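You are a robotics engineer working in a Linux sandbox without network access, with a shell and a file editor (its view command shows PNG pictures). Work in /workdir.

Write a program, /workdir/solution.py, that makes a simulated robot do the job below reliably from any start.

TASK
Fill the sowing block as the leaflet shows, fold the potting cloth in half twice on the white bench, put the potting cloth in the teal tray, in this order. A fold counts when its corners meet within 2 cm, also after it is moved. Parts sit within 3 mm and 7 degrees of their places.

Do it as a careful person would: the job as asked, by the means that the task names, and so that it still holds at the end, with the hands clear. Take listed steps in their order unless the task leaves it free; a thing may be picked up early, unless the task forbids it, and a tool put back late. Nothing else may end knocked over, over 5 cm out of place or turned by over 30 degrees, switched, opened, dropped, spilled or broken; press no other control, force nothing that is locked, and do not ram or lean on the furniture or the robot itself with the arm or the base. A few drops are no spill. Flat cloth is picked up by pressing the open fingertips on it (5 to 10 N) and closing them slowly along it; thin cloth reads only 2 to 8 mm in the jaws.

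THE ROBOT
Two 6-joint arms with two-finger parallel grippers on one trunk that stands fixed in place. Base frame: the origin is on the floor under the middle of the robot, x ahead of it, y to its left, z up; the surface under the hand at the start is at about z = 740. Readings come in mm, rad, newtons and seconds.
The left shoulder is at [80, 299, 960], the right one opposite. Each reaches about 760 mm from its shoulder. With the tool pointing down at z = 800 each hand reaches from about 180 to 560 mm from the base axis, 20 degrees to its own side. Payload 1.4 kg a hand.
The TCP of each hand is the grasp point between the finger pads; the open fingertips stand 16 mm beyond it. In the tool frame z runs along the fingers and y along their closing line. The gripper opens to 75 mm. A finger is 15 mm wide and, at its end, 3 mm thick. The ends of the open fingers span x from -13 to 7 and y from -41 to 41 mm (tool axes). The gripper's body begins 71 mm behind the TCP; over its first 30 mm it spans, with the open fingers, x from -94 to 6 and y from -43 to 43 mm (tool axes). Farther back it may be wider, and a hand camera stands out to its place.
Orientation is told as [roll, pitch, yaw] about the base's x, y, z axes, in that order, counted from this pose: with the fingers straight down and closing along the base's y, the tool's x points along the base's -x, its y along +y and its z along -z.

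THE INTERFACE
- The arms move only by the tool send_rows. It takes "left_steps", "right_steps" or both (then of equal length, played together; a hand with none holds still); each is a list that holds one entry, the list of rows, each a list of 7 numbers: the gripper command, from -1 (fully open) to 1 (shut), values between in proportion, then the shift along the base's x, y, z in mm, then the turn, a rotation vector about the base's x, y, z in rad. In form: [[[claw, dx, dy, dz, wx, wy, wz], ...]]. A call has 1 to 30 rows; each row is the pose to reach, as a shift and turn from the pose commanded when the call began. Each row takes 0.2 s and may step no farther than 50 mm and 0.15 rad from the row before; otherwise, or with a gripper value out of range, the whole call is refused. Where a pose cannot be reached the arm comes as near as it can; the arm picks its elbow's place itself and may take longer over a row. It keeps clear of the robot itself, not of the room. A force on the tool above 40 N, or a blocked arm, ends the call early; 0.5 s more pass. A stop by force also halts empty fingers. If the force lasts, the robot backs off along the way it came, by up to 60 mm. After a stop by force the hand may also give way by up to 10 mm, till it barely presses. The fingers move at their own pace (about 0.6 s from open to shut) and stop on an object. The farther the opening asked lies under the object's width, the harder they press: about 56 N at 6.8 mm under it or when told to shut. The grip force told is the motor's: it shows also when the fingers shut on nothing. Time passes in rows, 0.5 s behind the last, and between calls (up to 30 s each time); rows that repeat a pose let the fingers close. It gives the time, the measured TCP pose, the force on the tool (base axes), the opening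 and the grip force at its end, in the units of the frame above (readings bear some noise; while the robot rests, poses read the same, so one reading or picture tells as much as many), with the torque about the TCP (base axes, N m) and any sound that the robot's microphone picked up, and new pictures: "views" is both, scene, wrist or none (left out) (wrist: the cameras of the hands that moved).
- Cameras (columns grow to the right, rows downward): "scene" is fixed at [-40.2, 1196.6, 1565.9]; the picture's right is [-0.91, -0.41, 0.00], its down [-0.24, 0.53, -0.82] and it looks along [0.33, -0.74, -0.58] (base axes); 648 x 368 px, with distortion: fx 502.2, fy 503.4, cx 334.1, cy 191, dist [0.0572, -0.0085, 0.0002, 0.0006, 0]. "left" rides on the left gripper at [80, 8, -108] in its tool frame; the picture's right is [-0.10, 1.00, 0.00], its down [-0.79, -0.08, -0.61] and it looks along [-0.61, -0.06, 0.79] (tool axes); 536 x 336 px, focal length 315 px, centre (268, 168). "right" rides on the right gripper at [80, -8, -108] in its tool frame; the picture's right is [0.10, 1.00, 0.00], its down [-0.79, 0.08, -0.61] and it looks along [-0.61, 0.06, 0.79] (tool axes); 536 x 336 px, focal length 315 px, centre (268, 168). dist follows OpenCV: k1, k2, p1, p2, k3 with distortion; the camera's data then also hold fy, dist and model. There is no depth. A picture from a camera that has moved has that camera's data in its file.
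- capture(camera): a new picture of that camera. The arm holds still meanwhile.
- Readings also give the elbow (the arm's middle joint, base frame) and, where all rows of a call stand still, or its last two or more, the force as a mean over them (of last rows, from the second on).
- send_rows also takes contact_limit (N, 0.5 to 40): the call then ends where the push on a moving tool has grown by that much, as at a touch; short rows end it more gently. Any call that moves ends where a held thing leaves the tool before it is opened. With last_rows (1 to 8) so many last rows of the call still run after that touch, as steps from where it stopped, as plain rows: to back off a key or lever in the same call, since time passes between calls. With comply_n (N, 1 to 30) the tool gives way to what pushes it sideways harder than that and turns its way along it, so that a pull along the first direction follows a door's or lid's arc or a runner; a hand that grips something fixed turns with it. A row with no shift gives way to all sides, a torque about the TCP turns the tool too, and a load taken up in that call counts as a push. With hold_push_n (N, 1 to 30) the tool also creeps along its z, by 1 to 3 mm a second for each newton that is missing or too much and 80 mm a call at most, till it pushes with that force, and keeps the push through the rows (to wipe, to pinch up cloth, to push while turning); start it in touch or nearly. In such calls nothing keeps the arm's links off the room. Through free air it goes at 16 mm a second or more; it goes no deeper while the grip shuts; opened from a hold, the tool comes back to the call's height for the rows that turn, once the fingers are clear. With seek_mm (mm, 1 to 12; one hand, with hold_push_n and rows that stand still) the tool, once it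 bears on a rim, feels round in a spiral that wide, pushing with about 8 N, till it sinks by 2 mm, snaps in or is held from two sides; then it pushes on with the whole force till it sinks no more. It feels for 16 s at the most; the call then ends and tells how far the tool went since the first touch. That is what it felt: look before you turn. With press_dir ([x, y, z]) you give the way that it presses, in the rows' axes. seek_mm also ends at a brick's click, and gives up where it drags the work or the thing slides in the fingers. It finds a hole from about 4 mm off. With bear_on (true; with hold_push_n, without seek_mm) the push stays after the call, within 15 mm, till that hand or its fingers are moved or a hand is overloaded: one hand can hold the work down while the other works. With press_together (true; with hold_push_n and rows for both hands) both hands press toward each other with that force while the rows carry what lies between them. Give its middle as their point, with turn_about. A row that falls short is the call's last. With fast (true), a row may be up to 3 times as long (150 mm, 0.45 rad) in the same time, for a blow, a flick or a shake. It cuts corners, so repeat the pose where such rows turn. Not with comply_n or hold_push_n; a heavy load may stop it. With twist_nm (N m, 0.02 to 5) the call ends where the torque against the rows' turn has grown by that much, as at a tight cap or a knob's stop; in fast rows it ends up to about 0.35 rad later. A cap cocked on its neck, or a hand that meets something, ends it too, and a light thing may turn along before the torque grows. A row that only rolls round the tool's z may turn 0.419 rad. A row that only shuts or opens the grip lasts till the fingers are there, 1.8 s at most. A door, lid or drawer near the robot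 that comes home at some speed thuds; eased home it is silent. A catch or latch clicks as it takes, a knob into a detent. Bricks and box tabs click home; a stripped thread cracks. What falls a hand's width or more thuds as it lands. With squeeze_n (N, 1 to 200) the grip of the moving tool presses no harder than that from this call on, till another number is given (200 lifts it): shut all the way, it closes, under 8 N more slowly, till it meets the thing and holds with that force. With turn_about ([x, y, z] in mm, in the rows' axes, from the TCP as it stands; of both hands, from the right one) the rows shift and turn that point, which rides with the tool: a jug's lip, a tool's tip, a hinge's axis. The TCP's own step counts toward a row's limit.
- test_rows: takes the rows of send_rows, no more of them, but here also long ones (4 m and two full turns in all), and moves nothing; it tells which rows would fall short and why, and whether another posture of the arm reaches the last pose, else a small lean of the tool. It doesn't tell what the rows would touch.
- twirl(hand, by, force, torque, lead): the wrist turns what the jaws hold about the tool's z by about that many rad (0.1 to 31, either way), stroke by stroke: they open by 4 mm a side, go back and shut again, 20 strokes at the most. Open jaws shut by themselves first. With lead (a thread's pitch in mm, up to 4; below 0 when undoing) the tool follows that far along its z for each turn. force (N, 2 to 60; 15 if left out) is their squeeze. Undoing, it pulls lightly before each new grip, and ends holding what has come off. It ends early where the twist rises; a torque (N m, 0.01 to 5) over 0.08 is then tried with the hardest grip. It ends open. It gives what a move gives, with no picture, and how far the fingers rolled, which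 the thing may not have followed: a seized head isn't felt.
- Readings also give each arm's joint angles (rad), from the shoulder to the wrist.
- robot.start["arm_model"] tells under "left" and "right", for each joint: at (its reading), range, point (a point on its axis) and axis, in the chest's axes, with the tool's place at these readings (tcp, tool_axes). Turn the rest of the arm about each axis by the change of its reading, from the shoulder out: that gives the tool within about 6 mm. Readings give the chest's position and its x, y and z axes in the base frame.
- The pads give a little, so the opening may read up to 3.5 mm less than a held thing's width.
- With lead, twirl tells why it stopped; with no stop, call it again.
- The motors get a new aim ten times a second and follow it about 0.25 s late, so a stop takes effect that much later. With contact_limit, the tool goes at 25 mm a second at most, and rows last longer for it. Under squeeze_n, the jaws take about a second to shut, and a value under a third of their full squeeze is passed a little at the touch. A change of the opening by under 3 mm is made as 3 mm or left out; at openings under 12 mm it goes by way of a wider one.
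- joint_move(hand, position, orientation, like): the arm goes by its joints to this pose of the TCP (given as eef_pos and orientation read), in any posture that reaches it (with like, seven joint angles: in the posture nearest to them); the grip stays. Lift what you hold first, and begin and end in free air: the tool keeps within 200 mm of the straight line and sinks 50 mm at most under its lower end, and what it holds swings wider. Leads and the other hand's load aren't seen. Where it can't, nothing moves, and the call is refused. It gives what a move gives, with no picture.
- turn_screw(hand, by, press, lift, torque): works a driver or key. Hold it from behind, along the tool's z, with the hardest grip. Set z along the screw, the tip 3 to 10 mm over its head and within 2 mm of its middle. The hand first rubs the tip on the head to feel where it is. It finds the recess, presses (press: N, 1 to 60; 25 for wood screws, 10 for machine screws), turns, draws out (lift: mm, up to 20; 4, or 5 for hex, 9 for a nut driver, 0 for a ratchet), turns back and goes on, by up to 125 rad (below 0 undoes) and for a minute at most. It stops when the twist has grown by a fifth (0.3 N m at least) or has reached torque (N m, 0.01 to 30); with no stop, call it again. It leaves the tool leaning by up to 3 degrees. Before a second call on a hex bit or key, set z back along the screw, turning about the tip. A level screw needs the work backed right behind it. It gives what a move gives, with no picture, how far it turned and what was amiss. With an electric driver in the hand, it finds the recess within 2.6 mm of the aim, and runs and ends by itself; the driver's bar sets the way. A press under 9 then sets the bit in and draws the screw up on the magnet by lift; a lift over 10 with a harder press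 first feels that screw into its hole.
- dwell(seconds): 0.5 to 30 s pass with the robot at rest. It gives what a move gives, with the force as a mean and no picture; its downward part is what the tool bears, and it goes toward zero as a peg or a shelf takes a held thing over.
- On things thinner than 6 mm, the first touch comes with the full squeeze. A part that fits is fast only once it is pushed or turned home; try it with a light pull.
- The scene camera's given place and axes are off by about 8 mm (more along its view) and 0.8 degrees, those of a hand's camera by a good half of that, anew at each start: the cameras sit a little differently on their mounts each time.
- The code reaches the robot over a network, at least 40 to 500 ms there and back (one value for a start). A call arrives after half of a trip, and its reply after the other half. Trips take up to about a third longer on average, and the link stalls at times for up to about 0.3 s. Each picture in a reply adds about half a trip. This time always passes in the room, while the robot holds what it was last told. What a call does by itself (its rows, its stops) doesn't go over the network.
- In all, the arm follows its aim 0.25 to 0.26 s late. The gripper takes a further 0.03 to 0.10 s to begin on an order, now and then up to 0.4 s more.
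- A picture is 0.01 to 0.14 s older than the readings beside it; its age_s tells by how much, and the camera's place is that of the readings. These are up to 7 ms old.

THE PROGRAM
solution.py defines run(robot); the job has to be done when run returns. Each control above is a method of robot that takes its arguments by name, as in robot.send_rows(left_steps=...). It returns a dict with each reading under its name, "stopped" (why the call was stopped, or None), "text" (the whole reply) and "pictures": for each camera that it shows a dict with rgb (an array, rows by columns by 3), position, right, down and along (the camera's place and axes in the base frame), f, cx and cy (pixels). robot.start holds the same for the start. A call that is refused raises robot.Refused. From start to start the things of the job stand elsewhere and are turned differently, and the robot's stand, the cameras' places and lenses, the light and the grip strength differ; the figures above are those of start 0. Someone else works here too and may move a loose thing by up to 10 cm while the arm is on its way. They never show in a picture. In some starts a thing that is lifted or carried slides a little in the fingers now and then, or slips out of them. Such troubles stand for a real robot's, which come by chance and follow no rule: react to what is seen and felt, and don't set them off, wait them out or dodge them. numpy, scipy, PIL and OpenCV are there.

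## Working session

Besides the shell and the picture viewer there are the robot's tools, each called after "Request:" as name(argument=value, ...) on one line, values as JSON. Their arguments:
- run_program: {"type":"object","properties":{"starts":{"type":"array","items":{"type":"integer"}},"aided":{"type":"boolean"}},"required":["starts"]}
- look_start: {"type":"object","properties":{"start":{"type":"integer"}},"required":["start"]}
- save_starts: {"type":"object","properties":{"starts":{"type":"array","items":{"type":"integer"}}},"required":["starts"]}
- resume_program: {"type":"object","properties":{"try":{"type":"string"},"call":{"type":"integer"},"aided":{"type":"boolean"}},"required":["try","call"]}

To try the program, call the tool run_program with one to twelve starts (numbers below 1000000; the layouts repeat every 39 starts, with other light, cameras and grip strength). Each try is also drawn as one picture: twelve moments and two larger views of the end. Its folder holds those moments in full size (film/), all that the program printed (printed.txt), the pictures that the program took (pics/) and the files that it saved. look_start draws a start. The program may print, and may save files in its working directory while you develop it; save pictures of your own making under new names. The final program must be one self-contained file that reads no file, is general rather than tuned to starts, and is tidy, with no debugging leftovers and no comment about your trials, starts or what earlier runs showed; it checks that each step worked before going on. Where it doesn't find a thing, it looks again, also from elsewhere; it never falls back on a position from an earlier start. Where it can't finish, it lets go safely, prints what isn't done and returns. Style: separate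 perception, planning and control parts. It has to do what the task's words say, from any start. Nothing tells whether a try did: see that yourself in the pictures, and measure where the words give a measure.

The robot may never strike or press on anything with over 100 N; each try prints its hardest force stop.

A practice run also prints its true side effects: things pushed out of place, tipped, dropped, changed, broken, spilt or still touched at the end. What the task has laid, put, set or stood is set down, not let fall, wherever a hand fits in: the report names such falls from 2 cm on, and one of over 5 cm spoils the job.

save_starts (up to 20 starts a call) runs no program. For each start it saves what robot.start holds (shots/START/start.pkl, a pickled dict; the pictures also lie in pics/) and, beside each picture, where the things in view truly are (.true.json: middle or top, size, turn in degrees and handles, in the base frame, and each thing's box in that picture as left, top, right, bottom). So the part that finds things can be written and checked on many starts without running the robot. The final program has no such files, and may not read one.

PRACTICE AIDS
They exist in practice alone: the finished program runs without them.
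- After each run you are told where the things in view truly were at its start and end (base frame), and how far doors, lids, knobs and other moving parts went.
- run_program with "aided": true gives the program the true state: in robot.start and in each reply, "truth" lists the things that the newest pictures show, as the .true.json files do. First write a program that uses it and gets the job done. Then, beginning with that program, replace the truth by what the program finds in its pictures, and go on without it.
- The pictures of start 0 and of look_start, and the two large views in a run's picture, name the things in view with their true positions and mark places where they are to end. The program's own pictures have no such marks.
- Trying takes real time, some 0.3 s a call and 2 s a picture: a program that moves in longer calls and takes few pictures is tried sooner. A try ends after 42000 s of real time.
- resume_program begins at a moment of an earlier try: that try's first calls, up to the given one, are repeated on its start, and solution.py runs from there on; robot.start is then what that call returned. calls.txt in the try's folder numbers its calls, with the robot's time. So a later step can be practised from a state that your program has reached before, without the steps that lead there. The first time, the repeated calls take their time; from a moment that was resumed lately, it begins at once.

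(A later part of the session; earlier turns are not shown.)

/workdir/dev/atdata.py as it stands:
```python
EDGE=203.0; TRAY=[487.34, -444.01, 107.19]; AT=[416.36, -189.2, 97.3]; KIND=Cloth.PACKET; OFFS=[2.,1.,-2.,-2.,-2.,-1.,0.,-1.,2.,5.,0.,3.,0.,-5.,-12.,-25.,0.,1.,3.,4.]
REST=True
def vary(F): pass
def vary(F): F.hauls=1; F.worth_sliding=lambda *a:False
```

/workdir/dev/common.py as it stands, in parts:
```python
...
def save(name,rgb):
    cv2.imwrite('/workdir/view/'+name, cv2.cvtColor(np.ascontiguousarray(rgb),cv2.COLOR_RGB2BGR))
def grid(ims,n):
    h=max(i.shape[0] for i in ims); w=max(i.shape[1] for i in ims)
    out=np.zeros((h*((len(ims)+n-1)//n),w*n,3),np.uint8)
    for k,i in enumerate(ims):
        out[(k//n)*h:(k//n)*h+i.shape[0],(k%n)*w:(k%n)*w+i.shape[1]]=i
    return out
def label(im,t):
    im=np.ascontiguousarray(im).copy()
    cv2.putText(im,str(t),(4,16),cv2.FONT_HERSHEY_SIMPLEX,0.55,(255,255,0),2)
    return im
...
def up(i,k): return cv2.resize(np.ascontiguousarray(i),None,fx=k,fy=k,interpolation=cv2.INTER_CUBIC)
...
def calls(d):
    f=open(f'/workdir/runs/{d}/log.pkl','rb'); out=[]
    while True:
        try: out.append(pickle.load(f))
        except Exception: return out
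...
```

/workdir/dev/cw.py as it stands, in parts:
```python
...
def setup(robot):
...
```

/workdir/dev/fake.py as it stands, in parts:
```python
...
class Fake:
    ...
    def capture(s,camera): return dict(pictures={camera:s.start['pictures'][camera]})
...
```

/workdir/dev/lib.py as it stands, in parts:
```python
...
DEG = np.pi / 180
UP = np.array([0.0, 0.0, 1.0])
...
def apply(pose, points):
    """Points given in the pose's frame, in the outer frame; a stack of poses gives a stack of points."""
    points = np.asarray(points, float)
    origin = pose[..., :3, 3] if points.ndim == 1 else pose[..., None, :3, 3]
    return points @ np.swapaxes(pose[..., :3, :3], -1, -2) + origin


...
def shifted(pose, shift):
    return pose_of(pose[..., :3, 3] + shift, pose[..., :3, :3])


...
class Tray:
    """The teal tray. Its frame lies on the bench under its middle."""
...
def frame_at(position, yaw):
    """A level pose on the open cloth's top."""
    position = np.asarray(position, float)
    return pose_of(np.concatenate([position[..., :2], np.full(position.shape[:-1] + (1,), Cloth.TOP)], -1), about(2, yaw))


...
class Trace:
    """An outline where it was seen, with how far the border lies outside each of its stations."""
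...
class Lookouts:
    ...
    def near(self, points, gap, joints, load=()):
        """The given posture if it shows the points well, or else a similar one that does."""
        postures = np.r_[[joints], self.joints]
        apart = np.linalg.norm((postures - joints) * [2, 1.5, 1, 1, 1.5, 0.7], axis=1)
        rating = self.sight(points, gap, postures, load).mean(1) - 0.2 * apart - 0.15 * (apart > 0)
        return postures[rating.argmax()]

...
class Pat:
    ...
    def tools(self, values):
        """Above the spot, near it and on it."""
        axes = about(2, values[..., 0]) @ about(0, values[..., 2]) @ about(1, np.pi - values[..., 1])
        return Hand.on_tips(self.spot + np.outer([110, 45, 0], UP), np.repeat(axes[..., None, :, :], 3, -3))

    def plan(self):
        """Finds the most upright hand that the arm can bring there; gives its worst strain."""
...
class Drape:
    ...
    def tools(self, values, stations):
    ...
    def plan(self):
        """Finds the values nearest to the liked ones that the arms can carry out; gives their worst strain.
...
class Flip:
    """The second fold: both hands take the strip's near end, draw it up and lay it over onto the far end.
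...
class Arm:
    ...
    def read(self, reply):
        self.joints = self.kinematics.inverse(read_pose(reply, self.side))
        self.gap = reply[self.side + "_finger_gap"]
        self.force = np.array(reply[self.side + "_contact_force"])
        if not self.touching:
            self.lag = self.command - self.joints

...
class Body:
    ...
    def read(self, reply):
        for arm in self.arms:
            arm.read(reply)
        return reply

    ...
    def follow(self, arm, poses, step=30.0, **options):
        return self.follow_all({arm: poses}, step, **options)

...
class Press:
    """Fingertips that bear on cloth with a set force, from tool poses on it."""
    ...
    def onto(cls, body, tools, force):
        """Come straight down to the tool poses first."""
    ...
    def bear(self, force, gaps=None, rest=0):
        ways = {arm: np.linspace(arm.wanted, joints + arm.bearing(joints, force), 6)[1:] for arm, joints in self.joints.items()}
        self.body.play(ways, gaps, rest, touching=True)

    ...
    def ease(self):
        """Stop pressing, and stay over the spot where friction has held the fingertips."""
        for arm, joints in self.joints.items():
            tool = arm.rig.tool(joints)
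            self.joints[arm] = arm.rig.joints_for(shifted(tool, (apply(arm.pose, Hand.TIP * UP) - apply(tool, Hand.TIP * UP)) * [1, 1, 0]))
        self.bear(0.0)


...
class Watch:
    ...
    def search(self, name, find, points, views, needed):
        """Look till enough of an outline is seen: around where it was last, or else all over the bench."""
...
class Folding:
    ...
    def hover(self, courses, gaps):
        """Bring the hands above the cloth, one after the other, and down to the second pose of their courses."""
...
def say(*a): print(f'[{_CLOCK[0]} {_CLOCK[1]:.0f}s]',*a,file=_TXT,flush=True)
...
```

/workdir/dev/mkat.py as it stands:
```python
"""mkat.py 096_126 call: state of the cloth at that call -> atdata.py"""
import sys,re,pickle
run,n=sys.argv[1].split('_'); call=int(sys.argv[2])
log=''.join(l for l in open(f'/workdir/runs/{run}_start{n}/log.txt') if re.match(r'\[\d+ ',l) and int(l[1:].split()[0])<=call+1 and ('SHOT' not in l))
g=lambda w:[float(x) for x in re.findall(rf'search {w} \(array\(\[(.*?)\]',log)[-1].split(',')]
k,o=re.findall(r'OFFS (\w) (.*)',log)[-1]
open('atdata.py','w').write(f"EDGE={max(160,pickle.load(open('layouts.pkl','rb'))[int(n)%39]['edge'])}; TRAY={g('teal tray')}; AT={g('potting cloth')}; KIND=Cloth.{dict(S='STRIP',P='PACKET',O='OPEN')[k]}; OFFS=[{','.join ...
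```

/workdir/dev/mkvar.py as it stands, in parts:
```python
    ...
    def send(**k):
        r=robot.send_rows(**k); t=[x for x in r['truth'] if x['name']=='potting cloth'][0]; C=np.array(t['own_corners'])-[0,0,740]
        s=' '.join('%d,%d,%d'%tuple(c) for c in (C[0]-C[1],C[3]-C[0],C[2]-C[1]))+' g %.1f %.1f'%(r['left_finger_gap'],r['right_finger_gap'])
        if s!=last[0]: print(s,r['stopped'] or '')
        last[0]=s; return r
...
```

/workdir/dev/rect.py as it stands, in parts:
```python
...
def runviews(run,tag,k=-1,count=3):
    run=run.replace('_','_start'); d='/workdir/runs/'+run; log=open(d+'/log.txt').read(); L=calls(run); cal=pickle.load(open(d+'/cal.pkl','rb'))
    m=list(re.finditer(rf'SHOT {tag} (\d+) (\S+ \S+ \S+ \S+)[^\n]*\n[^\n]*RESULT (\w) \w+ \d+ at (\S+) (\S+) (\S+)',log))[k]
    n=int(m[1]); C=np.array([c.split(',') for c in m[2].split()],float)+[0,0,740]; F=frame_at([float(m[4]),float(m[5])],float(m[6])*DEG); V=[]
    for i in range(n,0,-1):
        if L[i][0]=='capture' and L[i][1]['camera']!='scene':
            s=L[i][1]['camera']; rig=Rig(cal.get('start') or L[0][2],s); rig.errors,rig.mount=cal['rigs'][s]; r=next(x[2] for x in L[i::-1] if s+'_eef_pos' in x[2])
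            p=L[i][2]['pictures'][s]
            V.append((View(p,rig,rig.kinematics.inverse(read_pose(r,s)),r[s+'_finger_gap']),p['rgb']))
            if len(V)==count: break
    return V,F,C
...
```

```bash
cd /workdir; cat src/60_control.py; cat dev/cw.py; cat dev/mkres.py
```

```text
# ======================================================================================================
# Control
# ======================================================================================================

class Arm:
    """One arm's readings and commands. The command leads the wanted joints by the lag that friction causes.

    The load is a list of hulls in the tool frame.
    """

    FRICTION = np.array([1.5, 4.0, 2.0, 0.7, 1.0, 1.2]) / 1000
    STIFFNESS = np.array([80.0, 80.0, 80.0, 12.0, 12.0, 12.0]) * 1000

    def __init__(self, start, side):
        self.side, self.rig = side, Rig(start, side)
        self.kinematics = self.rig.kinematics
        self.touching = True
        self.read(start)
        self.take_stock()
        self.opening, self.load = self.gap, []

    def read(self, reply):
        self.joints = self.kinematics.inverse(read_pose(reply, self.side))
        self.gap = reply[self.side + "_finger_gap"]
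        self.force = np.array(reply[self.side + "_contact_force"])
        if not self.touching:
            self.lag = self.command - self.joints

    def take_stock(self):
        """Go on from where the arm stands, as the robot does after a call that ended early."""
        self.command, self.lag, self.drift = self.joints, np.zeros(6), np.zeros(6)

    @property
    def pose(self):
        return self.rig.tool(self.joints)

    @property
    def balls(self):
        return arm_balls(self.kinematics, self.joints)

    @property
    def wanted(self):
        return self.command - self.lag

    @property
    def goal(self):
        return self.rig.tool(self.wanted)

    def bearing(self, joints, force):
        """How far the soft joints must be led past their values for the fingertips to press down with a force."""
        def height(values):
            return apply(self.kinematics.forward(values), Hand.TIP * UP)[..., 2]

        return force * (height(joints)[..., None] - height(joints[..., None, :] + 1e-4 * np.eye(6))) / 1e-4 / self.STIFFNESS

    def rows(self, commands, gaps):
        origin = self.kinematics.forward(self.command)
        return [[float(np.clip(1 - 2 * gap / Hand.OPEN, -1, 1)), *map(float, twist_between(origin, pose))]
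                for pose, gap in zip(self.kinematics.forward(commands), gaps)]


class Body:
    """Moves the arms and takes their pictures."""

    def __init__(self, robot):
        self.robot = robot
        self.left, self.right = self.arms = Arm(robot.start, "left"), Arm(robot.start, "right")

    def other(self, arm):
        return self.right if arm is self.left else self.left

    def read(self, reply):
        for arm in self.arms:
            arm.read(reply)
        return reply

    @staticmethod
    def in_rows(ways):
        """The ways at one length, with joint values put in where a step is too long for a row."""
        count = max(len(way) for way in ways.values())
        full = np.array([np.r_[[arm.wanted], way, np.repeat(way[-1:], count - len(way), 0)] for arm, way in ways.items()])
        poses = np.array([arm.kinematics.forward(way + arm.lag) for arm, way in zip(ways, full)])
        steps = twist_between(poses[:, :-1].reshape(-1, 4, 4), poses[:, 1:].reshape(-1, 4, 4)).reshape(len(ways), count, 2, 3)
        parts = (np.linalg.norm(steps, axis=3) / [44, 0.135]).max((0, 2)).astype(int) + 1
        full = np.concatenate([np.linspace(full[:, k], full[:, k + 1], part + 1)[1:] for k, part in enumerate(parts)])
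        ways = {arm: full[:, k] for k, arm in enumerate(ways)}
        return (ways, count) if len(full) == count else Body.in_rows(ways)

    def play(self, ways, gaps=None, rest=0, touching=False, **options):
        """Lead arms through wanted joint values while their fingers go evenly to new gaps.

        Tells whether all rows ran. In free air the lag is measured anew at the end.
        """
        ways, count = self.in_rows(ways)
        tracks = {}
        for arm, way in ways.items():
            way = np.r_[way, np.repeat(way[-1:], rest, 0)]
            ahead = way[np.minimum(np.arange(len(way)) + 1, len(way) - 1)] - np.r_[[arm.wanted], way[:-1]]
            lags = []
            for step in ahead:
                drift = np.where(np.abs(step) > 0.0004, np.sign(step), arm.drift)
                arm.lag, arm.drift = arm.lag + arm.FRICTION * (drift - arm.drift), drift
                lags.append(arm.lag)
            gap = (gaps or {}).get(arm, arm.opening)
            tracks[arm] = way + lags, np.interp(np.arange(1, len(way) + 1), [0, count], [arm.opening, gap])
        for first in range(0, count + rest, 30):
            part = {arm: (commands[first:first + 30], widths[first:first + 30]) for arm, (commands, widths) in tracks.items()}
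            steps = {arm.side + "_steps": [arm.rows(*part[arm])] for arm in part}
            reply = self.robot.send_rows(views="none", **steps, **options)
            for arm, (commands, widths) in part.items():
                arm.command, arm.opening, arm.touching = commands[-1], widths[-1], touching
            self.read(reply)
            if reply["stopped"] or "out of reach" in reply["text"]:
                for arm in part:
                    arm.take_stock()
                return False
        return True

    def allows(self, arm, poses):
        """Whether the robot finds these tool poses within its reach and clear of itself."""
        rows = arm.rows(arm.rig.joints_for(poses), [arm.opening] * len(poses))
        return "short" not in self.robot.test_rows(**{arm.side + "_steps": [rows]})["text"]

    def follow_all(self, courses, step=30.0, gaps=None, **options):
        """Move tools in straight lines through equally many poses each, in step with each other."""
        stops = np.array([[arm.goal, *poses] for arm, poses in courses.items()])
        lines = np.concatenate([poses_between(stops[:, k], stops[:, k + 1], step) for k in range(stops.shape[1] - 1)])
        return self.play({arm: arm.rig.joints_for(lines[:, k]) for k, arm in enumerate(courses)}, gaps, **options)

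    def follow(self, arm, poses, step=30.0, **options):
        return self.follow_all({arm: poses}, step, **options)

    def travel(self, arm, joints, gap=None):
        """Go from one raised posture to another."""
        if np.abs(joints - arm.wanted).max() < 0.02 and gap in (None, arm.opening):
            return True
        way = high_way(arm.kinematics, arm.wanted, joints, arm.load, self.other(arm).balls)
        return self.play({arm: way}, None if gap is None else {arm: gap}, rest=1)

    def settle(self, arm, pose, point, across=0.6, upright=2.0, tries=6):
        """Correct the arm till a point that rides with the tool is where the pose puts it; tells whether it is.

        Small level misses are left to the wrist, whose friction throws the tool off least.
        """
        for _ in range(tries):
            miss = apply(arm.pose, point) - apply(pose, point)
            say('   settle',miss,twist_between(pose,arm.pose)[3:]/DEG)  # DEV
            if np.hypot(*miss[:2]) < across and abs(miss[2]) < upright:
                return True
            steps = np.eye(6)[3:5] * 0.001
            slopes = (apply(arm.rig.tool(arm.joints + steps), point) - apply(arm.pose, point)).T
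            turns = np.linalg.solve(slopes[:2], -0.85 * miss[:2])
            if abs(miss[2] + slopes[2] @ turns) < upright and np.abs(turns).max() < 25:
                self.play({arm: (arm.wanted + turns @ steps)[None]}, rest=1)
            else:
                self.follow(arm, [nudged(arm.pose, 0.8 * twist_between(arm.pose, pose))], 3.0, rest=1)
        return False

    def grip(self, arm, gap, force=200):
        """Open or shut the fingers, and tell the gap that they reach."""
        self.play({arm: arm.wanted[None]}, {arm: gap}, rest=1, touching=True, squeeze_n=force)
        return arm.gap

    def look(self, arm):
        """A picture taken at rest."""
        for _ in range(3):
            before = arm.pose
            self.read(self.robot.dwell(seconds=0.5))
            if np.abs(twist_between(before, arm.pose) * [1, 1, 1, 150, 150, 150]).max() < 1.0:
                break
        other = [centre + radius * grid_of(*[[-1, 1]] * 3) for centre, radius in zip(*self.other(arm).balls)]
        return View(self.robot.capture(camera=arm.side)["pictures"][arm.side], arm.rig, arm.joints, arm.gap, arm.load, other)
FARM={16:(309.1,319.4),55:(306.4,332.4),94:(301.1,256.2),133:(279.7,277.1),172:(293.9,264.8),211:(303.7,253.7),250:(324.6,272.0)}
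ints=lambda a:' '.join('%d'%round(v) if v==v else '-' for v in np.ravel(a))
def setup(robot):
    global SHOT
    robot,W=begin(robot); F=Folding(W); T=robot.T; F.robot=robot
    F.number=next((k for k,v in FARM.items() if np.abs(np.array(robot.start['left_eef_pos'][:2])-v).max()<1.5),W.number)
    W.places={p:pose_of([*T[p.name]['centre'][:2],BENCH]) for p in PARTS if p.name in T}; init=Site.__init__
    def site(s,*a):
        init(s,*a); s.boxes['block']=(s.boxes['block'][0],np.r_[Block.HALF,15]); s.boxes.update({p.name:(P,np.array([16,16,80])) for p,P in W.places.items() if P[1,3]<260})
    Site.__init__=site
    def shot(tag):
        W.body.read(robot.dwell(seconds=.5)); robot.capture(camera='scene'); t=T['potting cloth']; C=np.array(t['own_corners']); n=_CLOCK[0]
        if tag in('gathered','pinched','hang','laid','gripped','in','beak','under','over','press','push'):
            for a in W.body.arms: robot.capture(camera=a.side)
        say('SHOT',tag,n,' '.join('%d,%d,%d'%tuple(c-[0,0,740]) for c in C),'top',int(t['top_z']-740),'g',W.left.gap,W.right.gap)
        if tag in('start','slid','fold','tray'):
            c=F.cloth; D=apply(np.linalg.inv(c.frame),C)[:,:2]; kind={Cloth.OPEN:'O',Cloth.STRIP:'S',Cloth.PACKET:'P'}[c.outline]
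            d=lambda i,j:np.linalg.norm(C[i]-C[j]); sp=0 if kind=='O' else max(d(0,3),d(1,2)) if kind=='S' else max(d(i,j) for i in range(4) for j in range(4))
            say('RESULT',kind,tag,round(sp),'at',ints(place_of(c.frame)/[1,1,DEG]),'|',' '.join('%d,%d'%tuple(np.round(p)) for p in D)); say('OFFS',kind,' | '.join(map(ints,c.offsets.reshape(4,5))))
    SHOT=shot; return F
def run(robot):
    F=setup(robot); v=dict(V.get(F.number,{})); say('RESULT',v); vary(F,v)
    try: F.fold_once(); F.fold_again(); F.put_away()
    except Exception: say('RESULT FAILED',traceback.format_exc()[-300:]); SHOT('end')
"""mkres.py 084_69: dev/resdata.py with resume(robot) -> recorder, workplace"""
import sys,pickle,os,numpy as np
run,n=sys.argv[1].split('_'); d=f'/workdir/runs/{run}_start{n}'; c=pickle.load(open(d+'/cal.pkl','rb'))
st=c.get('start') or pickle.load(open(f'/workdir/shots/{n}/start.pkl','rb'))
def plain(x):
    if isinstance(x,dict): return {k:plain(v) for k,v in x.items() if k not in('rgb','text','truth')}
    if isinstance(x,(list,tuple)): return [plain(v) for v in x]
    return x.tolist() if hasattr(x,'tolist') else x
open('/workdir/dev/resdata.py','w').write('START='+repr(plain(st))+'\nCAL='+repr(plain({k:c[k] for k in('block','rigs')}))+'''
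def begin(robot):
    robot=Recorder(robot); st=dict(START); r=robot.dwell(seconds=.5); st.update({k:v for k,v in r.items() if k!='pictures'})
    for p in st['pictures'].values(): p['rgb']=np.full((336,536,3),128,np.uint8)
    robot.start=START; W=Workplace(robot); W.block=np.array(CAL['block']); W.number=None
    for a in W.body.arms:
        a.rig.errors,a.rig.mount=map(np.array,CAL['rigs'][a.side]); a.read(r); a.take_stock(); a.opening=a.gap
    return robot,W
''')
```

```bash
cd /workdir/dev; grep -n "flip \|SHOT press\|SHOT slid" ../runs/105_start20/log.txt | cut -c1-160; ls ../runs/105_start20; sed -n '172,178p' ../runs/105_start20/calls.txt | cut -c1-80; cat build.sh; sed -n 1,60p devrun0.py 2>/dev/null | cut -c1-220; ls
```

```text
16:[71 129s] flip inf False
22:[94 175s] SHOT slid 94 355,126,1 670,51,1 674,52,3 359,121,3 top 17 g 24.4 0.0
25:[94 175s] flip 7.0 [353, 124, -12, -12, 0, 0, 28, 1, 2, 29, 12, -15, 30, 0, 0, 20, 1, -10, 18, -2, -18, 24]
31:[118 223s] SHOT slid 118 361,123,1 681,79,1 685,81,3 365,119,3 top 17 g 72.8 0.0
34:[118 223s] flip 7.0 [359, 121, -6, -18, 0, 0, 25, -1, -3, 29, 11, -15, 26, -1, 0, 23, -2, -7, 18, -12, -20, 30]
41:[149 281s] SHOT slid 149 370,124,1 687,57,1 691,59,3 374,119,3 top 17 g 72.8 0.0
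44:[149 281s] flip 7.0 [369, 122, -10, -27, 0, 0, 27, -1, 0, 28, 12, -15, 29, 0, 0, 20, -1, -8, 18, -5, -19, 24]
50:[173 320s] SHOT slid 173 341,80,1 664,64,1 668,66,3 345,77,3 top 17 g 72.8 0.0
53:[173 320s] flip 0.3 [341, 79, -1, -87, 0, 0, 29, -2, 1, 28, 1, -24, 30, 0, 0, 19, -3, -11, 18, 0, -26, 19]
58:[189 347s] SHOT press 187 341,80,1 664,64,1 668,66,3 347,76,10 top 17 g 47.9 44.0
80:[273 459s] SHOT slid 273 331,-6,10 350,7,1 324,-11,1 342,4,10 top 28 g 29.7 0.0
cal.pkl
calls.txt
film
film.png
log.pkl
log.txt
pics
printed.txt
solution.py
172 320.2 s dwell
173 320.3 s capture
174 327.4 s send_rows
175 331.8 s send_rows
176 336.0 s send_rows
177 337.6 s send_rows
178 338.6 s dwell
#!/bin/bash
# build.sh [experiment.py] : dev build with recorder;  build.sh final : tidy build
cd /workdir
if [ "$1" = final ]; then cat src/*.py | grep -v '# DEV$' > solution.py; else
cat src/*.py dev/devhead.py > dev/lib.py
if [ -n "$1" ]; then (cd dev; cat lib.py cals.py "$@") > solution.py; else cat dev/lib.py dev/devrun.py > solution.py; fi; fi
python3 -m py_compile solution.py
_kin_part.py
armarm.pkl
atdata.py
build.sh
calib.pkl
cals.py
cb.py
ch.py
ci.py
cj.py
ck.py
cl.py
clothlib.py
cm.py
cm_left.py
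cm_mirror.py
common.py
cw.py
cx.py
cy.py
cz.py
devhead.py
devrun.py
dry.sh
e1.py
e2.py
e3.py
e4.py
e5.py
e6.py
e7.py
ed.py
errmodel.py
explib.py
explib2.py
fake.py
finger.pkl
fitblock.py
fitfinger.py
fitprof.py
k.py
kin.py
layouts.pkl
lg.sh
lib.py
log.txt
mkat.py
mkcal.py
mkgaps.py
mkreplay.py
mkres.py
mkvar.py
off.py
p1.py
p1_tray30.py
p2.py
pic.py
pv.py
rd.py
rect.py
resdata.py
rh.py
rp.py
rq.py
shots.py
show.py
sights.pkl
sp.py
src_058
src_060
src_065
src_066
src_067
src_068
src_084
src_095
src_096
src_100
src_before_flip
st.sh
strips0.pkl
strips1.pkl
t1.py
t10.py
t11.py
t12.py
t13.py
t14.py
t15.py
t16.py
t17.py
t18.py
t19.py
t2.py
t20.py
t21.py
t22.py
t23.py
t24.py
t25.py
t26.py
t27.py
t28.py
t29.py
t3.py
t30.py
t31.py
t32.py
t33.py
t34.py
t35.py
t36.py
t37.py
t38.py
t4.py
t40.py
t41.py
t42.py
t43.py
t44.py
t45.py
t46.py
t47.py
t48.py
t49.py
t5.py
t50.py
t51.py
t52.py
t53.py
t54.py
t55.py
t56.py
t57.py
t58.py
t59.py
t6.py
t60.py
t61.py
t63.py
t64.py
t7.py
t70.py
t71.py
t72.py
t73.py
t74.py
t75.py
t76.py
t77.py
t8.py
t80.py
t81.py
t82.py
t83.py
t84.json
t84.py
t85.py
t86.py
t87.py
t88.py
t89.py
t9.py
t90.py
t91.py
t92.py
t93.py
t94.py
t95.py
t96.py
t97.py
t98.py
t99.py
tags.py
tr.sh
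tt.py
u1.py
u10.py
u11.py
u12.py
u13.py
u14.py
u2.py
u3.py
u4.py
u5.py
u6.py
u7.py
u8.py
u9.py
v1.py
w1.py
w2.py
w3.py
x1.py
x2.py
x3.py
x4.py
x5.py
x6.py
x7.py
x8.py
y1.py
```

```bash
cd /workdir/dev; python3 mkres.py 105_20; python3 mkat.py 105_20 173; cat > p3.py <<'E'
def run(robot):
    F=setup(robot); T=F.robot.T; F.workplace.places={}; L,R=F.arms; B=F.body
    F.watch.edge=EDGE; F.watch.tray=Trace(Tray.OUTER,frame_at(TRAY,TRAY[2]*DEG),np.zeros(20))
    F.cloth=Trace(KIND,frame_at(AT,AT[2]*DEG),np.array(OFFS))
    flip=Flip(F.watch.site,F.rigs,F.cloth); flip.plan(); tools=flip.tools(flip.values,0)
    F.hover({L:tools[:2]},[47]); F.robot.capture(camera='scene')
    C=lambda: apply(np.linalg.inv(flip.near),np.array(T['potting cloth']['own_corners']))
    for dx,dy in [(0,0),(0,0),(-2,0),(-4,0),(2,0),(0,-4),(-2,-4),(0,4),(-2,4),(0,8),(0,-8),(-2,-8),(0,0)]:
        on=shifted(tools[2],flip.near[:3,:3]@[dx,dy,0]); c0=C(); out=[]
        p=Press.onto(B,{L:on},3)
        for f in (3,7,11,15):
            if f>3: p.bear(f,rest=2)
            c=C(); out.append('%d:%.0fN %.1f,%.1f/%.1f,%.1f'%(f,L.force[2],c[0,0]-c0[0,0],c[0,2]-c0[0,2],c[3,0]-c0[3,0],c[3,2]-c0[3,2]))
        tips=apply(np.linalg.inv(flip.near)@L.pose,np.array([[0,s*L.gap/2,16] for s in(1,-1)])); tips=tips[np.argsort(tips[:,0])]
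        say('RESULT',dx,dy,'out %.1f in0 %.1f,%.1f in3 %.1f,%.1f'%(tips[0,0]-c0[0,0],*(tips[1]-c0[0])[:2],*(tips[1]-c0[3])[:2]),' '.join(out))
        p.ease(); B.follow(L,[shifted(on,25*UP)],15)
E
./build.sh resdata.py atdata.py cw.py p3.py
```

```text
(no output)
```

Request:
resume_program(try="105_start20", call=173, aided=true)

```text
start 20: the program ran to its end; ended at 514 s after 124 calls; force stops 0; side effects: none; picture: runs/106_start20/film.png
truly, at the start (base frame, mm): sowing block middle [619.0, 312.0, 754.0], turned -78.0 degrees; red seed tube middle [405.0, 271.0, 769.0], turned 20.0 degrees; yellow seed tube middle [355.0, 178.0, 769.0], turned -127.0 degrees; blue seed tube middle [467.0, 542.0, 769.0], turned 150.0 degrees; green seed tube middle [284.0, 150.0, 769.0], turned -169.0 degrees; purple seed tube middle [311.0, 413.0, 769.0], turned 33.0 degrees; soil tamper middle [463.0, 188.0, 775.0], turned 32.0 degrees; dust blower middle [315.0, 355.0, 782.0], turned 109.0 degrees; leaf brush middle [493.0, 387.0, 781.0], turned 30.0 degrees; dropper bottle middle [475.0, 254.0, 780.0], turned -88.0 degrees; seedling dibber middle [342.0, 236.0, 784.0], turned -52.0 degrees; potting cloth middle [497.0, -42.0, 741.0], its own corners [[312.0, 116.0, 742.0], [331.0, -207.0, 741.0], [673.0, -193.0, 741.0], [654.0, 130.0, 741.0]], 100% lying open; white bench top [598.0, 0.0, 740.0], turned -90.0 degrees; teal tray top [443.0, -328.0, 744.0], turned -88.0 degrees; teal tray middle [443.0, -328.0, 752.0], turned -88.0 degrees
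truly, at the end (base frame, mm): sowing block middle [619.0, 312.0, 754.0], turned -78.0 degrees; red seed tube middle [405.0, 271.0, 769.0], turned 20.0 degrees; yellow seed tube middle [355.0, 178.0, 769.0], turned -127.0 degrees; blue seed tube middle [467.0, 542.0, 769.0], turned 150.0 degrees; green seed tube middle [283.0, 152.0, 769.0], turned -170.0 degrees; purple seed tube middle [311.0, 413.0, 769.0], turned 33.0 degrees; soil tamper middle [463.0, 188.0, 775.0], turned 32.0 degrees; dust blower middle [315.0, 355.0, 782.0], turned 109.0 degrees; leaf brush middle [493.0, 387.0, 781.0], turned 30.0 degrees; dropper bottle middle [475.0, 254.0, 780.0], turned -88.0 degrees; seedling dibber middle [342.0, 236.0, 784.0], turned -52.0 degrees; potting cloth middle [505.0, -9.0, 742.0], its own corners [[344.0, 81.0, 741.0], [664.0, 64.0, 741.0], [668.0, 66.0, 743.0], [348.0, 77.0, 743.0]], 52% lying open; white bench top [598.0, 0.0, 740.0], turned -90.0 degrees; teal tray top [443.0, -328.0, 744.0], turned -88.0 degrees; teal tray middle [443.0, -328.0, 752.0], turned -88.0 degrees
```

```bash
cd /workdir/dev; grep RESULT ../runs/106_start20/log.txt | sed 's/.*RESULT//'
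```

```text
 0 0 out -4.8 in0 41.1,-16.5 in3 37.0,-13.6 3:4N 2.0,0.0/3.0,0.0 7:10N 2.0,0.0/3.0,0.0 11:13N 2.0,0.0/3.0,0.0 15:17N 2.0,0.0/3.0,0.0
 0 0 out -5.7 in0 40.2,-16.4 in3 35.1,-13.5 3:4N 2.0,0.0/2.0,0.0 7:11N 2.0,0.0/2.0,1.0 11:13N 2.0,0.0/2.0,1.0 15:17N 2.0,0.0/2.0,1.0
 -2 0 out -7.9 in0 38.0,-18.8 in3 33.9,-14.9 3:4N 0.0,0.0/1.0,0.0 7:10N 1.0,0.0/1.0,1.0 11:13N 0.0,0.0/1.0,1.0 15:16N 0.0,0.0/1.0,1.0
 -4 0 out -10.7 in0 35.2,-16.2 in3 31.1,-13.3 3:4N 0.0,0.0/1.0,3.0 7:9N 0.0,0.0/1.0,3.0 11:12N 0.0,0.0/1.0,3.0 15:16N 0.0,0.0/1.0,3.0
 2 0 out -6.0 in0 39.8,-16.5 in3 35.8,-12.6 3:3N 1.0,0.0/1.0,0.0 7:10N 1.0,0.0/1.0,1.0 11:12N 1.0,0.0/1.0,1.0 15:16N 1.0,0.0/1.0,1.0
 0 -4 out -6.7 in0 39.1,-21.5 in3 35.0,-17.5 3:4N 1.0,0.0/2.0,2.0 7:8N 2.0,0.0/2.0,2.0 11:14N 2.0,0.0/2.0,2.0 15:18N 2.0,0.0/2.0,2.0
 -2 -4 out -7.6 in0 38.2,-21.2 in3 34.2,-17.3 3:6N 2.0,0.0/2.0,0.0 7:10N 2.0,0.0/2.0,0.0 11:13N 2.0,0.0/2.0,0.0 15:16N 2.0,0.0/2.0,0.0
 0 4 out -6.6 in0 39.2,-14.0 in3 34.2,-10.1 3:5N 1.0,0.0/1.0,1.0 7:8N 1.0,0.0/1.0,1.0 11:12N 1.0,0.0/1.0,1.0 15:17N 1.0,0.0/1.0,1.0
 -2 4 out -9.2 in0 36.6,-13.1 in3 31.5,-9.2 3:5N 3.0,0.0/3.0,4.0 7:9N 3.0,0.0/3.0,4.0 11:13N 3.0,0.0/3.0,4.0 15:17N 3.0,0.0/3.0,4.0
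 0 8 out -7.7 in0 38.2,-9.6 in3 34.1,-5.7 3:4N 1.0,0.0/2.0,3.0 7:9N 1.0,0.0/2.0,3.0 11:12N 1.0,0.0/2.0,3.0 15:17N 1.0,0.0/2.0,3.0
 0 -8 out -8.7 in0 37.2,-25.2 in3 33.1,-22.3 3:4N 2.0,0.0/2.0,0.0 7:9N 2.0,0.0/2.0,0.0 11:13N 2.0,0.0/2.0,0.0 15:17N 2.0,0.0/2.0,0.0
 -2 -8 out -10.3 in0 35.5,-25.5 in3 31.4,-21.6 3:4N 1.0,0.0/2.0,7.0 7:8N 1.0,0.0/2.0,8.0 11:12N 1.0,0.0/2.0,8.0 15:17N 1.0,0.0/2.0,8.0
 0 0 out -7.9 in0 38.0,-18.2 in3 33.9,-14.3 3:4N 3.0,0.0/3.0,1.0 7:9N 3.0,0.0/3.0,1.0 11:12N 3.0,0.0/3.0,2.0 15:17N 3.0,0.0/3.0,2.0
```

```bash
cd /workdir/dev; cat u14.py; ls ../runs/105_start20/pics | head -100 | tr '\n' ' ' | cut -c1-900
```

```text
from common import *; import sys,glob
ims=[]
for r in sys.argv[1:]:
    for f in sorted(glob.glob(f'/workdir/runs/{r}_start*/pics/*_left.png'))[:4]:
        im=cv2.imread(f)[::-1,::-1,::-1]; ims.append(label(up(im[70:260,170:360],2),r))
save('a.png',grid(ims,4))
000_left.json 000_left.png 000_right.json 000_right.png 000_scene.json 000_scene.png 005_right.json 005_right.png 008_right.json 008_right.png 012_right.json 012_right.png 016_right.json 016_right.png 019_right.json 019_right.png 023_right.json 023_right.png 027_right.json 027_right.png 031_right.json 031_right.png 035_right.json 035_right.png 038_right.json 038_right.png 042_right.json 042_right.png 046_right.json 046_right.png 048_scene.json 048_scene.png 056_left.json 056_left.png 058_right.json 058_right.png 080_right.json 080_right.png 084_right.json 084_right.png 087_right.json 087_right.png 089_scene.json 089_scene.png 094_right.json 094_right.png 107_right.json 107_right.png 110_right.json 110_right.png 114_right.json 114_right.png 116_scene.json 116_scene.png 122_left.json 122_left.png 135_right.json 135_right.png 138_right.json 138_right.png 142_right.json 142_right.png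 144_sce
```

```bash
cd /workdir/dev; cat > u15.py <<'E'
"""u15.py tag side RUN_N ... : wrist close-ups at a shot"""
from common import *; import sys,glob,re
tags,side=sys.argv[1].split(','),sys.argv[2]; ims=[]
for tag in tags:
  for a in sys.argv[3:]:
    d='/workdir/runs/'+a.replace('_','_start'); log=open(d+'/log.txt').read(); n=int(re.search(rf'SHOT {tag} (\d+)',log)[1])
    caps=[int(l.split()[0]) for l in open(d+'/calls.txt') if 'capture' in l]; pics=[f for f in sorted(glob.glob(d+'/pics/*.png')) if '/000_' not in f]
    k=min(range(len(caps)),key=lambda i:abs(caps[i]-n)); f=next(f for f in pics[k:] if side in f)
    im=cv2.imread(f)[::-1,::-1,::-1]; ims.append(label(up(im[50:260,150:380],2),a+tag))
save('a.png',grid(ims,len(sys.argv)-3))
E
python3 u15.py press,pinched left 105_20 105_0 105_9 105_21
```

```text
(no output)
```

View /workdir/view/a.png

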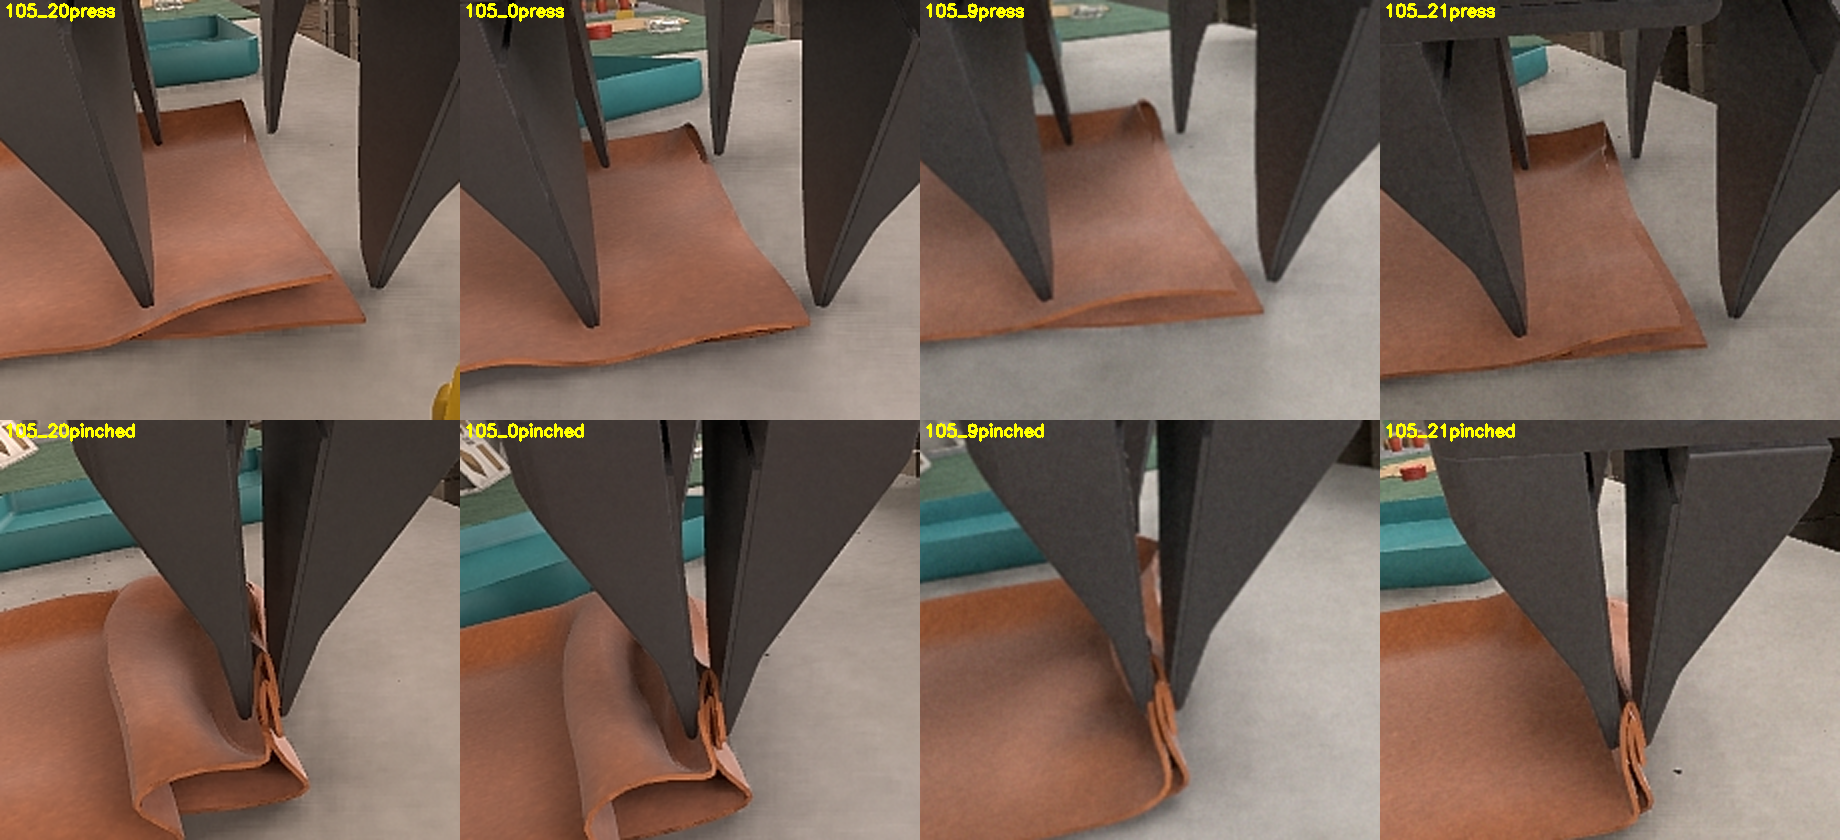

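```bash
cd /workdir/dev; for d in src_058 src_060 src_065 src_066 src_084; do echo "== $d"; grep -h -A14 "def pinch(" $d/*.py | grep -v '^$' | cut -c1-170 | head -16; done; cat w1.py w2.py | cut -c1-260
```

```text
== src_058
    def pinch(self, courses=None):
        """Shut the fingers on the cloth and stop pressing. Jaws that a crosswise piece of it holds apart let go of that and shut again."""
        standing = {arm: lambda gaps, tool=arm.rig.tool(joints): np.tile(tool, (len(gaps), 1, 1)) for arm, joints in self.joints.items()}
        courses = courses or standing
        self.close(courses, dict.fromkeys(courses, 0.0))
        for _ in range(3):
            jammed = [arm for arm in courses if arm.gap > self.JAMMED]
            say('  pinch',[a.gap for a in courses])  # DEV
            if not jammed:
                break
            for gap in (24.0, 0.0):
                self.close(courses, dict.fromkeys(jammed, gap))
        self.ease()
    def ease(self):
== src_060
    def pinch(self, courses=None):
        """Shut the fingers on the cloth and stop pressing. Jaws that a crosswise piece of it holds apart let go of that and shut again."""
        standing = {arm: lambda gaps, tool=arm.rig.tool(joints): np.tile(tool, (len(gaps), 1, 1)) for arm, joints in self.joints.items()}
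        courses = courses or standing
        self.close(courses, dict.fromkeys(courses, 0.0))
        for _ in range(3):
            jammed = [arm for arm in courses if arm.gap > self.JAMMED]
            say('  pinch',[a.gap for a in courses])  # DEV
            if not jammed:
                break
            for gap in (24.0, 0.0):
                self.close(courses, dict.fromkeys(jammed, gap))
        self.ease()
    def ease(self):
== src_065
    def pinch(self, arm, course):
        """Shut the fingers on the cloth and stop pressing. Jaws that a crosswise piece of it holds apart let go of that and shut again."""
        self.close({arm: course}, {arm: 0.0})
        for _ in range(3):
            say('  pinch',arm.side[0],arm.gap)  # DEV
            if arm.gap < self.JAMMED:
                break
            for gap in (24.0, 0.0):
                self.close({arm: course}, {arm: gap})
        self.ease()
    def ease(self):
        """Stop pressing, and stay over the spot where friction has held the fingertips."""
        for arm, joints in self.joints.items():
            tool = arm.rig.tool(joints)
== src_066
    def pinch(self, courses):
        """Shut the fingers on the cloth and stop pressing. Jaws that a crosswise piece of it holds apart let go of that and shut again."""
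        self.close(courses, dict.fromkeys(courses, 0.0))
        for _ in range(3):
            jammed = [arm for arm in courses if arm.gap > self.JAMMED]
            say('  pinch',[a.gap for a in courses])  # DEV
            if not jammed:
                break
            for gap in (24.0, 0.0):
                self.close(courses, dict.fromkeys(jammed, gap))
        self.ease()
    def ease(self):
        """Stop pressing, and stay over the spot where friction has held the fingertips."""
        for arm, joints in self.joints.items():
== src_084
    def pinch(self, courses):
        """Shut the fingers on the cloth and stop pressing. Jaws that a crosswise piece of it holds apart let go of that and shut again."""
        self.close(courses, dict.fromkeys(courses, 0.0))
        for _ in range(3):
            jammed = [arm for arm in courses if arm.gap > self.JAMMED]
            say('  pinch',[a.gap for a in courses])  # DEV
            if not jammed:
                break
            for gap in (24.0, 0.0):
                self.close(courses, dict.fromkeys(jammed, gap))
        self.ease()
    def ease(self):
        """Stop pressing, and stay over the spot where friction has held the fingertips."""
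        for arm, joints in self.joints.items():
def variant(send,calls):
    row=[[[1,0,0,0,0,0,0]]*2]
    send(left_steps=row,right_steps=row,squeeze_n=12,views='none')
    for k in calls: send(**k)
def variant(robot,send,calls):
    for k in calls[:3]:
        robot.capture(camera='left'); robot.capture(camera='right'); send(**k)
    robot.capture(camera='left'); robot.capture(camera='right')
```

```bash
cd /workdir/dev; python3 - <<'E'
from common import *
L=calls('105_start20')
for i in range(186,194):
    n,k,r=L[i]; print(i,n,{a:b for a,b in k.items() if 'steps' not in a},r['time_s'])
    if 'left_steps' in k and i<193: print(np.round(np.array(k['left_steps'][0])*[1,1,1,1,57,57,57],1).tolist())
E
sed -n '186,191p' ../runs/105_start20/calls.txt | cut -c1-50
```

```text
186 dwell {'seconds': 0.5} 346.6
186 346.6 s dwell
187 346.7 s capture
188 346.8 s capture
189 346.9 s capture
190 350.3 s send_rows
191 352.6 s send_rowsTraceback (most recent call last):
  File "<stdin>", line 4, in <module>
KeyError: 'time_s'
```

```bash
cd /workdir/dev; python3 - <<'E'
from common import *
L=calls('105_start20')
for i in range(190,193):
    n,k,r=L[i]; print(i,n,{a:b for a,b in k.items() if 'steps' not in a})
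    print(np.round(np.array(k['left_steps'][0])*[1,1,1,1,57,57,57],1).tolist())
E
grep -n "SHOT press" ../runs/105_start0/log.txt | cut -c1-40; sed -n '186,190p' ../runs/105_start0/calls.txt | cut -c1-50
```

```text
190 send_rows {'views': 'none', 'squeeze_n': 22}
[[-0.1, 4.3, -0.2, 0.2, -0.1, -0.3, 0.0], [-0.0, 6.4, -0.2, -0.1, -0.1, -0.4, 0.0], [0.1, 8.3, -0.3, -0.5, -0.1, -0.5, 0.0], [0.2, 10.5, -0.4, -0.9, -0.2, -0.8, -0.0], [0.3, 12.2, -0.3, -1.3, -0.2, -1.0, -0.0], [0.4, 12.1, 0.8, -2.4, -0.0, -1.2, -0.1], [0.5, 14.2, -0.6, -0.5, -0.2, -2.1, -0.3], [0.7, 14.3, 0.1, -1.4, -0.2, -3.0, -0.4], [0.8, 16.2, 1.3, -3.7, -0.0, -3.0, -0.3], [0.9, 18.4, 0.8, -3.7, -0.1, -2.9, -0.3], [1.0, 20.7, 0.6, -3.8, -0.1, -2.9, -0.3], [1.0, 20.7, 0.6, -3.8, -0.1, -2.9, -0.3], [1.0, 20.7, 0.6, -3.8, -0.1, -2.9, -0.3], [1.0, 20.7, 0.6, -3.8, -0.1, -2.9, -0.3]]
191 send_rows {'views': 'none'}
[[1.0, 8.0, -8.4, 9.2, -1.7, -2.0, -0.2], [1.0, 14.6, -14.7, 16.2, -3.2, -3.5, -0.3], [1.0, 21.0, -20.9, 23.4, -4.6, -5.1, -0.4], [1.0, 27.3, -27.1, 31.1, -6.1, -6.6, -0.6], [1.0, 33.4, -33.2, 39.0, -7.5, -8.2, -0.7]]
192 send_rows {'views': 'none'}
[[1.0, 8.9, 1.5, 5.2, 0.3, 0.7, -0.0], [1.0, 18.7, 1.0, 13.4, 0.3, 1.0, -0.1], [1.0, 18.7, 1.0, 13.4, 0.3, 1.0, -0.1]]
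54:[188 357s] SHOT press 186 327,-49,1 6
186 356.7 s capture
187 356.8 s capture
188 357.0 s capture
189 360.4 s send_rows
190 362.1 s send_rows
```

```bash
cd /workdir/dev; cat > w4.py <<'E'
def variant(robot,send,calls):
    S=('left_steps','right_steps'); A={s:np.array(calls[0][s][0]) for s in S}; n=int(np.argmax(A[S[0]][:,0]>0.62))
    go=lambda R,**k: send(views='none',**{s:[R[s].tolist()] for s in S},**k)
    go({s:np.r_[A[s][:n+1],A[s][[n,n]]] for s in S},squeeze_n=200); robot.capture(camera='left')
    e=next(i for i,k in enumerate(calls) if 'squeeze_n' not in k)
    go({s:np.c_[np.full(len(calls[e][s][0]),A[s][n,0]),np.array(calls[e][s][0])[:,1:]] for s in S}); robot.capture(camera='left')
    r=go({s:np.c_[A[s][n+1:,0],A[s][n+1:,1:]-A[s][n,1:]] for s in S},squeeze_n=7); robot.capture(camera='left')
    go({s:np.array([[1.,0,0,0,0,0,0]]*2) for s in S},squeeze_n=200)
    send(**calls[e+1]); robot.capture(camera='left')
    for k in calls[e+2:]: send(**k)
E
python3 mkvar.py w4.py 105_20:189 105_0:188
```

```text
Traceback (most recent call last):
  File "/workdir/dev/mkvar.py", line 7, in <module>
    out[round(L[first][2]['time_s'],1)]=[(n,k) for n,k,r in L[first+1:last+1] if n=='send_rows']; print(run,first,L[first][2]['time_s'],open(f'/workdir/runs/{run}/calls.txt').read().split('\n')[first-1:first+1][0][:40])
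              ~~~~~~~~~~~^^^^^^^^^^
KeyError: 'time_s'
```

Request:
resume_program(try="105_start20", call=189, aided=true)

```text
start 20: the program ran to its end; ended at 545 s after 131 calls; force stops 0; side effects: none; picture: runs/107_start20/film.png
truly, at the start (base frame, mm): sowing block middle [619.0, 312.0, 754.0], turned -78.0 degrees; red seed tube middle [405.0, 271.0, 769.0], turned 20.0 degrees; yellow seed tube middle [355.0, 178.0, 769.0], turned -127.0 degrees; blue seed tube middle [467.0, 542.0, 769.0], turned 150.0 degrees; green seed tube middle [284.0, 150.0, 769.0], turned -169.0 degrees; purple seed tube middle [311.0, 413.0, 769.0], turned 33.0 degrees; soil tamper middle [463.0, 188.0, 775.0], turned 32.0 degrees; dust blower middle [315.0, 355.0, 782.0], turned 109.0 degrees; leaf brush middle [493.0, 387.0, 781.0], turned 30.0 degrees; dropper bottle middle [475.0, 254.0, 780.0], turned -88.0 degrees; seedling dibber middle [342.0, 236.0, 784.0], turned -52.0 degrees; potting cloth middle [497.0, -42.0, 741.0], its own corners [[312.0, 116.0, 742.0], [331.0, -207.0, 741.0], [673.0, -193.0, 741.0], [654.0, 130.0, 741.0]], 100% lying open; white bench top [598.0, 0.0, 740.0], turned -90.0 degrees; teal tray top [443.0, -328.0, 744.0], turned -88.0 degrees; teal tray middle [443.0, -328.0, 752.0], turned -88.0 degrees
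truly, at the end (base frame, mm): sowing block middle [619.0, 312.0, 754.0], turned -78.0 degrees; red seed tube middle [405.0, 271.0, 769.0], turned 20.0 degrees; yellow seed tube middle [355.0, 178.0, 769.0], turned -127.0 degrees; blue seed tube middle [467.0, 542.0, 769.0], turned 150.0 degrees; green seed tube middle [283.0, 152.0, 769.0], turned -170.0 degrees; purple seed tube middle [311.0, 413.0, 769.0], turned 33.0 degrees; soil tamper middle [463.0, 188.0, 775.0], turned 32.0 degrees; dust blower middle [315.0, 355.0, 782.0], turned 109.0 degrees; leaf brush middle [493.0, 387.0, 781.0], turned 30.0 degrees; dropper bottle middle [475.0, 254.0, 780.0], turned -88.0 degrees; seedling dibber middle [342.0, 236.0, 784.0], turned -52.0 degrees; potting cloth middle [491.0, 1.0, 742.0], its own corners [[332.0, 93.0, 741.0], [652.0, 70.0, 741.0], [653.0, 74.0, 742.0], [336.0, 90.0, 743.0]], 52% lying open; white bench top [598.0, 0.0, 740.0], turned -90.0 degrees; teal tray top [450.0, -358.0, 744.0], turned -85.0 degrees; teal tray middle [450.0, -358.0, 752.0], turned -85.0 degrees
```

Request:
resume_program(try="105_start0", call=188, aided=true)

```text
start 0: the program crashed; ended at 371 s after 6 calls; force stops 0; side effects: none; picture: runs/108_start0/film.png
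truly, at the start (base frame, mm): sowing block middle [530.0, 283.0, 754.0], turned -99.0 degrees; red seed tube middle [191.0, 462.0, 769.0], turned -167.0 degrees; yellow seed tube middle [397.0, 317.0, 769.0], turned -154.0 degrees; blue seed tube middle [355.0, 449.0, 769.0], turned -170.0 degrees; green seed tube middle [283.0, 448.0, 769.0], turned 57.0 degrees; purple seed tube middle [215.0, 168.0, 769.0], turned -139.0 degrees; soil tamper middle [362.0, 390.0, 775.0], turned -76.0 degrees; dust blower middle [307.0, 318.0, 782.0], turned -17.0 degrees; leaf brush middle [243.0, 263.0, 781.0], turned 118.0 degrees; dropper bottle middle [183.0, 348.0, 780.0], turned -24.0 degrees; seedling dibber middle [330.0, 560.0, 784.0], turned -169.0 degrees; potting cloth middle [420.0, -24.0, 741.0], its own corners [[226.0, 123.0, 742.0], [262.0, -198.0, 741.0], [603.0, -166.0, 741.0], [563.0, 148.0, 756.0]], 100% lying open; white bench top [498.0, 0.0, 740.0], turned -90.0 degrees
truly, at the end (base frame, mm): sowing block middle [530.0, 283.0, 754.0], turned -99.0 degrees; red seed tube middle [191.0, 462.0, 769.0], turned -167.0 degrees; yellow seed tube middle [397.0, 317.0, 769.0], turned -154.0 degrees; blue seed tube middle [355.0, 449.0, 769.0], turned -170.0 degrees; green seed tube middle [283.0, 448.0, 769.0], turned 57.0 degrees; purple seed tube middle [215.0, 168.0, 769.0], turned -139.0 degrees; soil tamper middle [362.0, 390.0, 775.0], turned -76.0 degrees; dust blower middle [307.0, 318.0, 782.0], turned -17.0 degrees; leaf brush middle [243.0, 263.0, 781.0], turned 118.0 degrees; dropper bottle middle [183.0, 348.0, 780.0], turned -24.0 degrees; seedling dibber middle [330.0, 560.0, 784.0], turned -169.0 degrees; potting cloth middle [440.0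, -47.0, 742.0], its own corners [[320.0, 83.0, 741.0], [615.0, -34.0, 741.0], [618.0, -31.0, 742.0], [319.0, 87.0, 742.0]], 52% lying open; white bench top [498.0, 0.0, 740.0], turned -90.0 degrees; teal tray top [463.0, -377.0, 744.0], turned -57.0 degrees; teal tray middle [463.0, -377.0, 752.0], turned -57.0 degrees; sowing leaflet middle [726.0, 281.0, 873.0], turned -92.0 degrees
Traceback (most recent call last):
  File "solution.py", line 2809, in run
    F.hover({L:tools[:2]},[47]); F.robot.capture(camera='scene')
    ~~~~~~~^^^^^^^^^^^^^^^^^^^^
  File "solution.py", line 2528, in hover
    raise Setback("the cloth is not where it was")
<run_path>.Setback: the cloth is not where it was
```

```bash
cd /workdir/dev; cat ../runs/107_start20/printed.txt ../runs/108_start0/printed.txt | cut -c1-140; python3 u14.py 107 108
```

```text
Traceback (most recent call last):
  File "solution.py", line 2809, in run
    F.hover({L:tools[:2]},[47]); F.robot.capture(camera='scene')
    ~~~~~~~^^^^^^^^^^^^^^^^^^^^
  File "solution.py", line 2528, in hover
    raise Setback("the cloth is not where it was")
<run_path>.Setback: the cloth is not where it was
```

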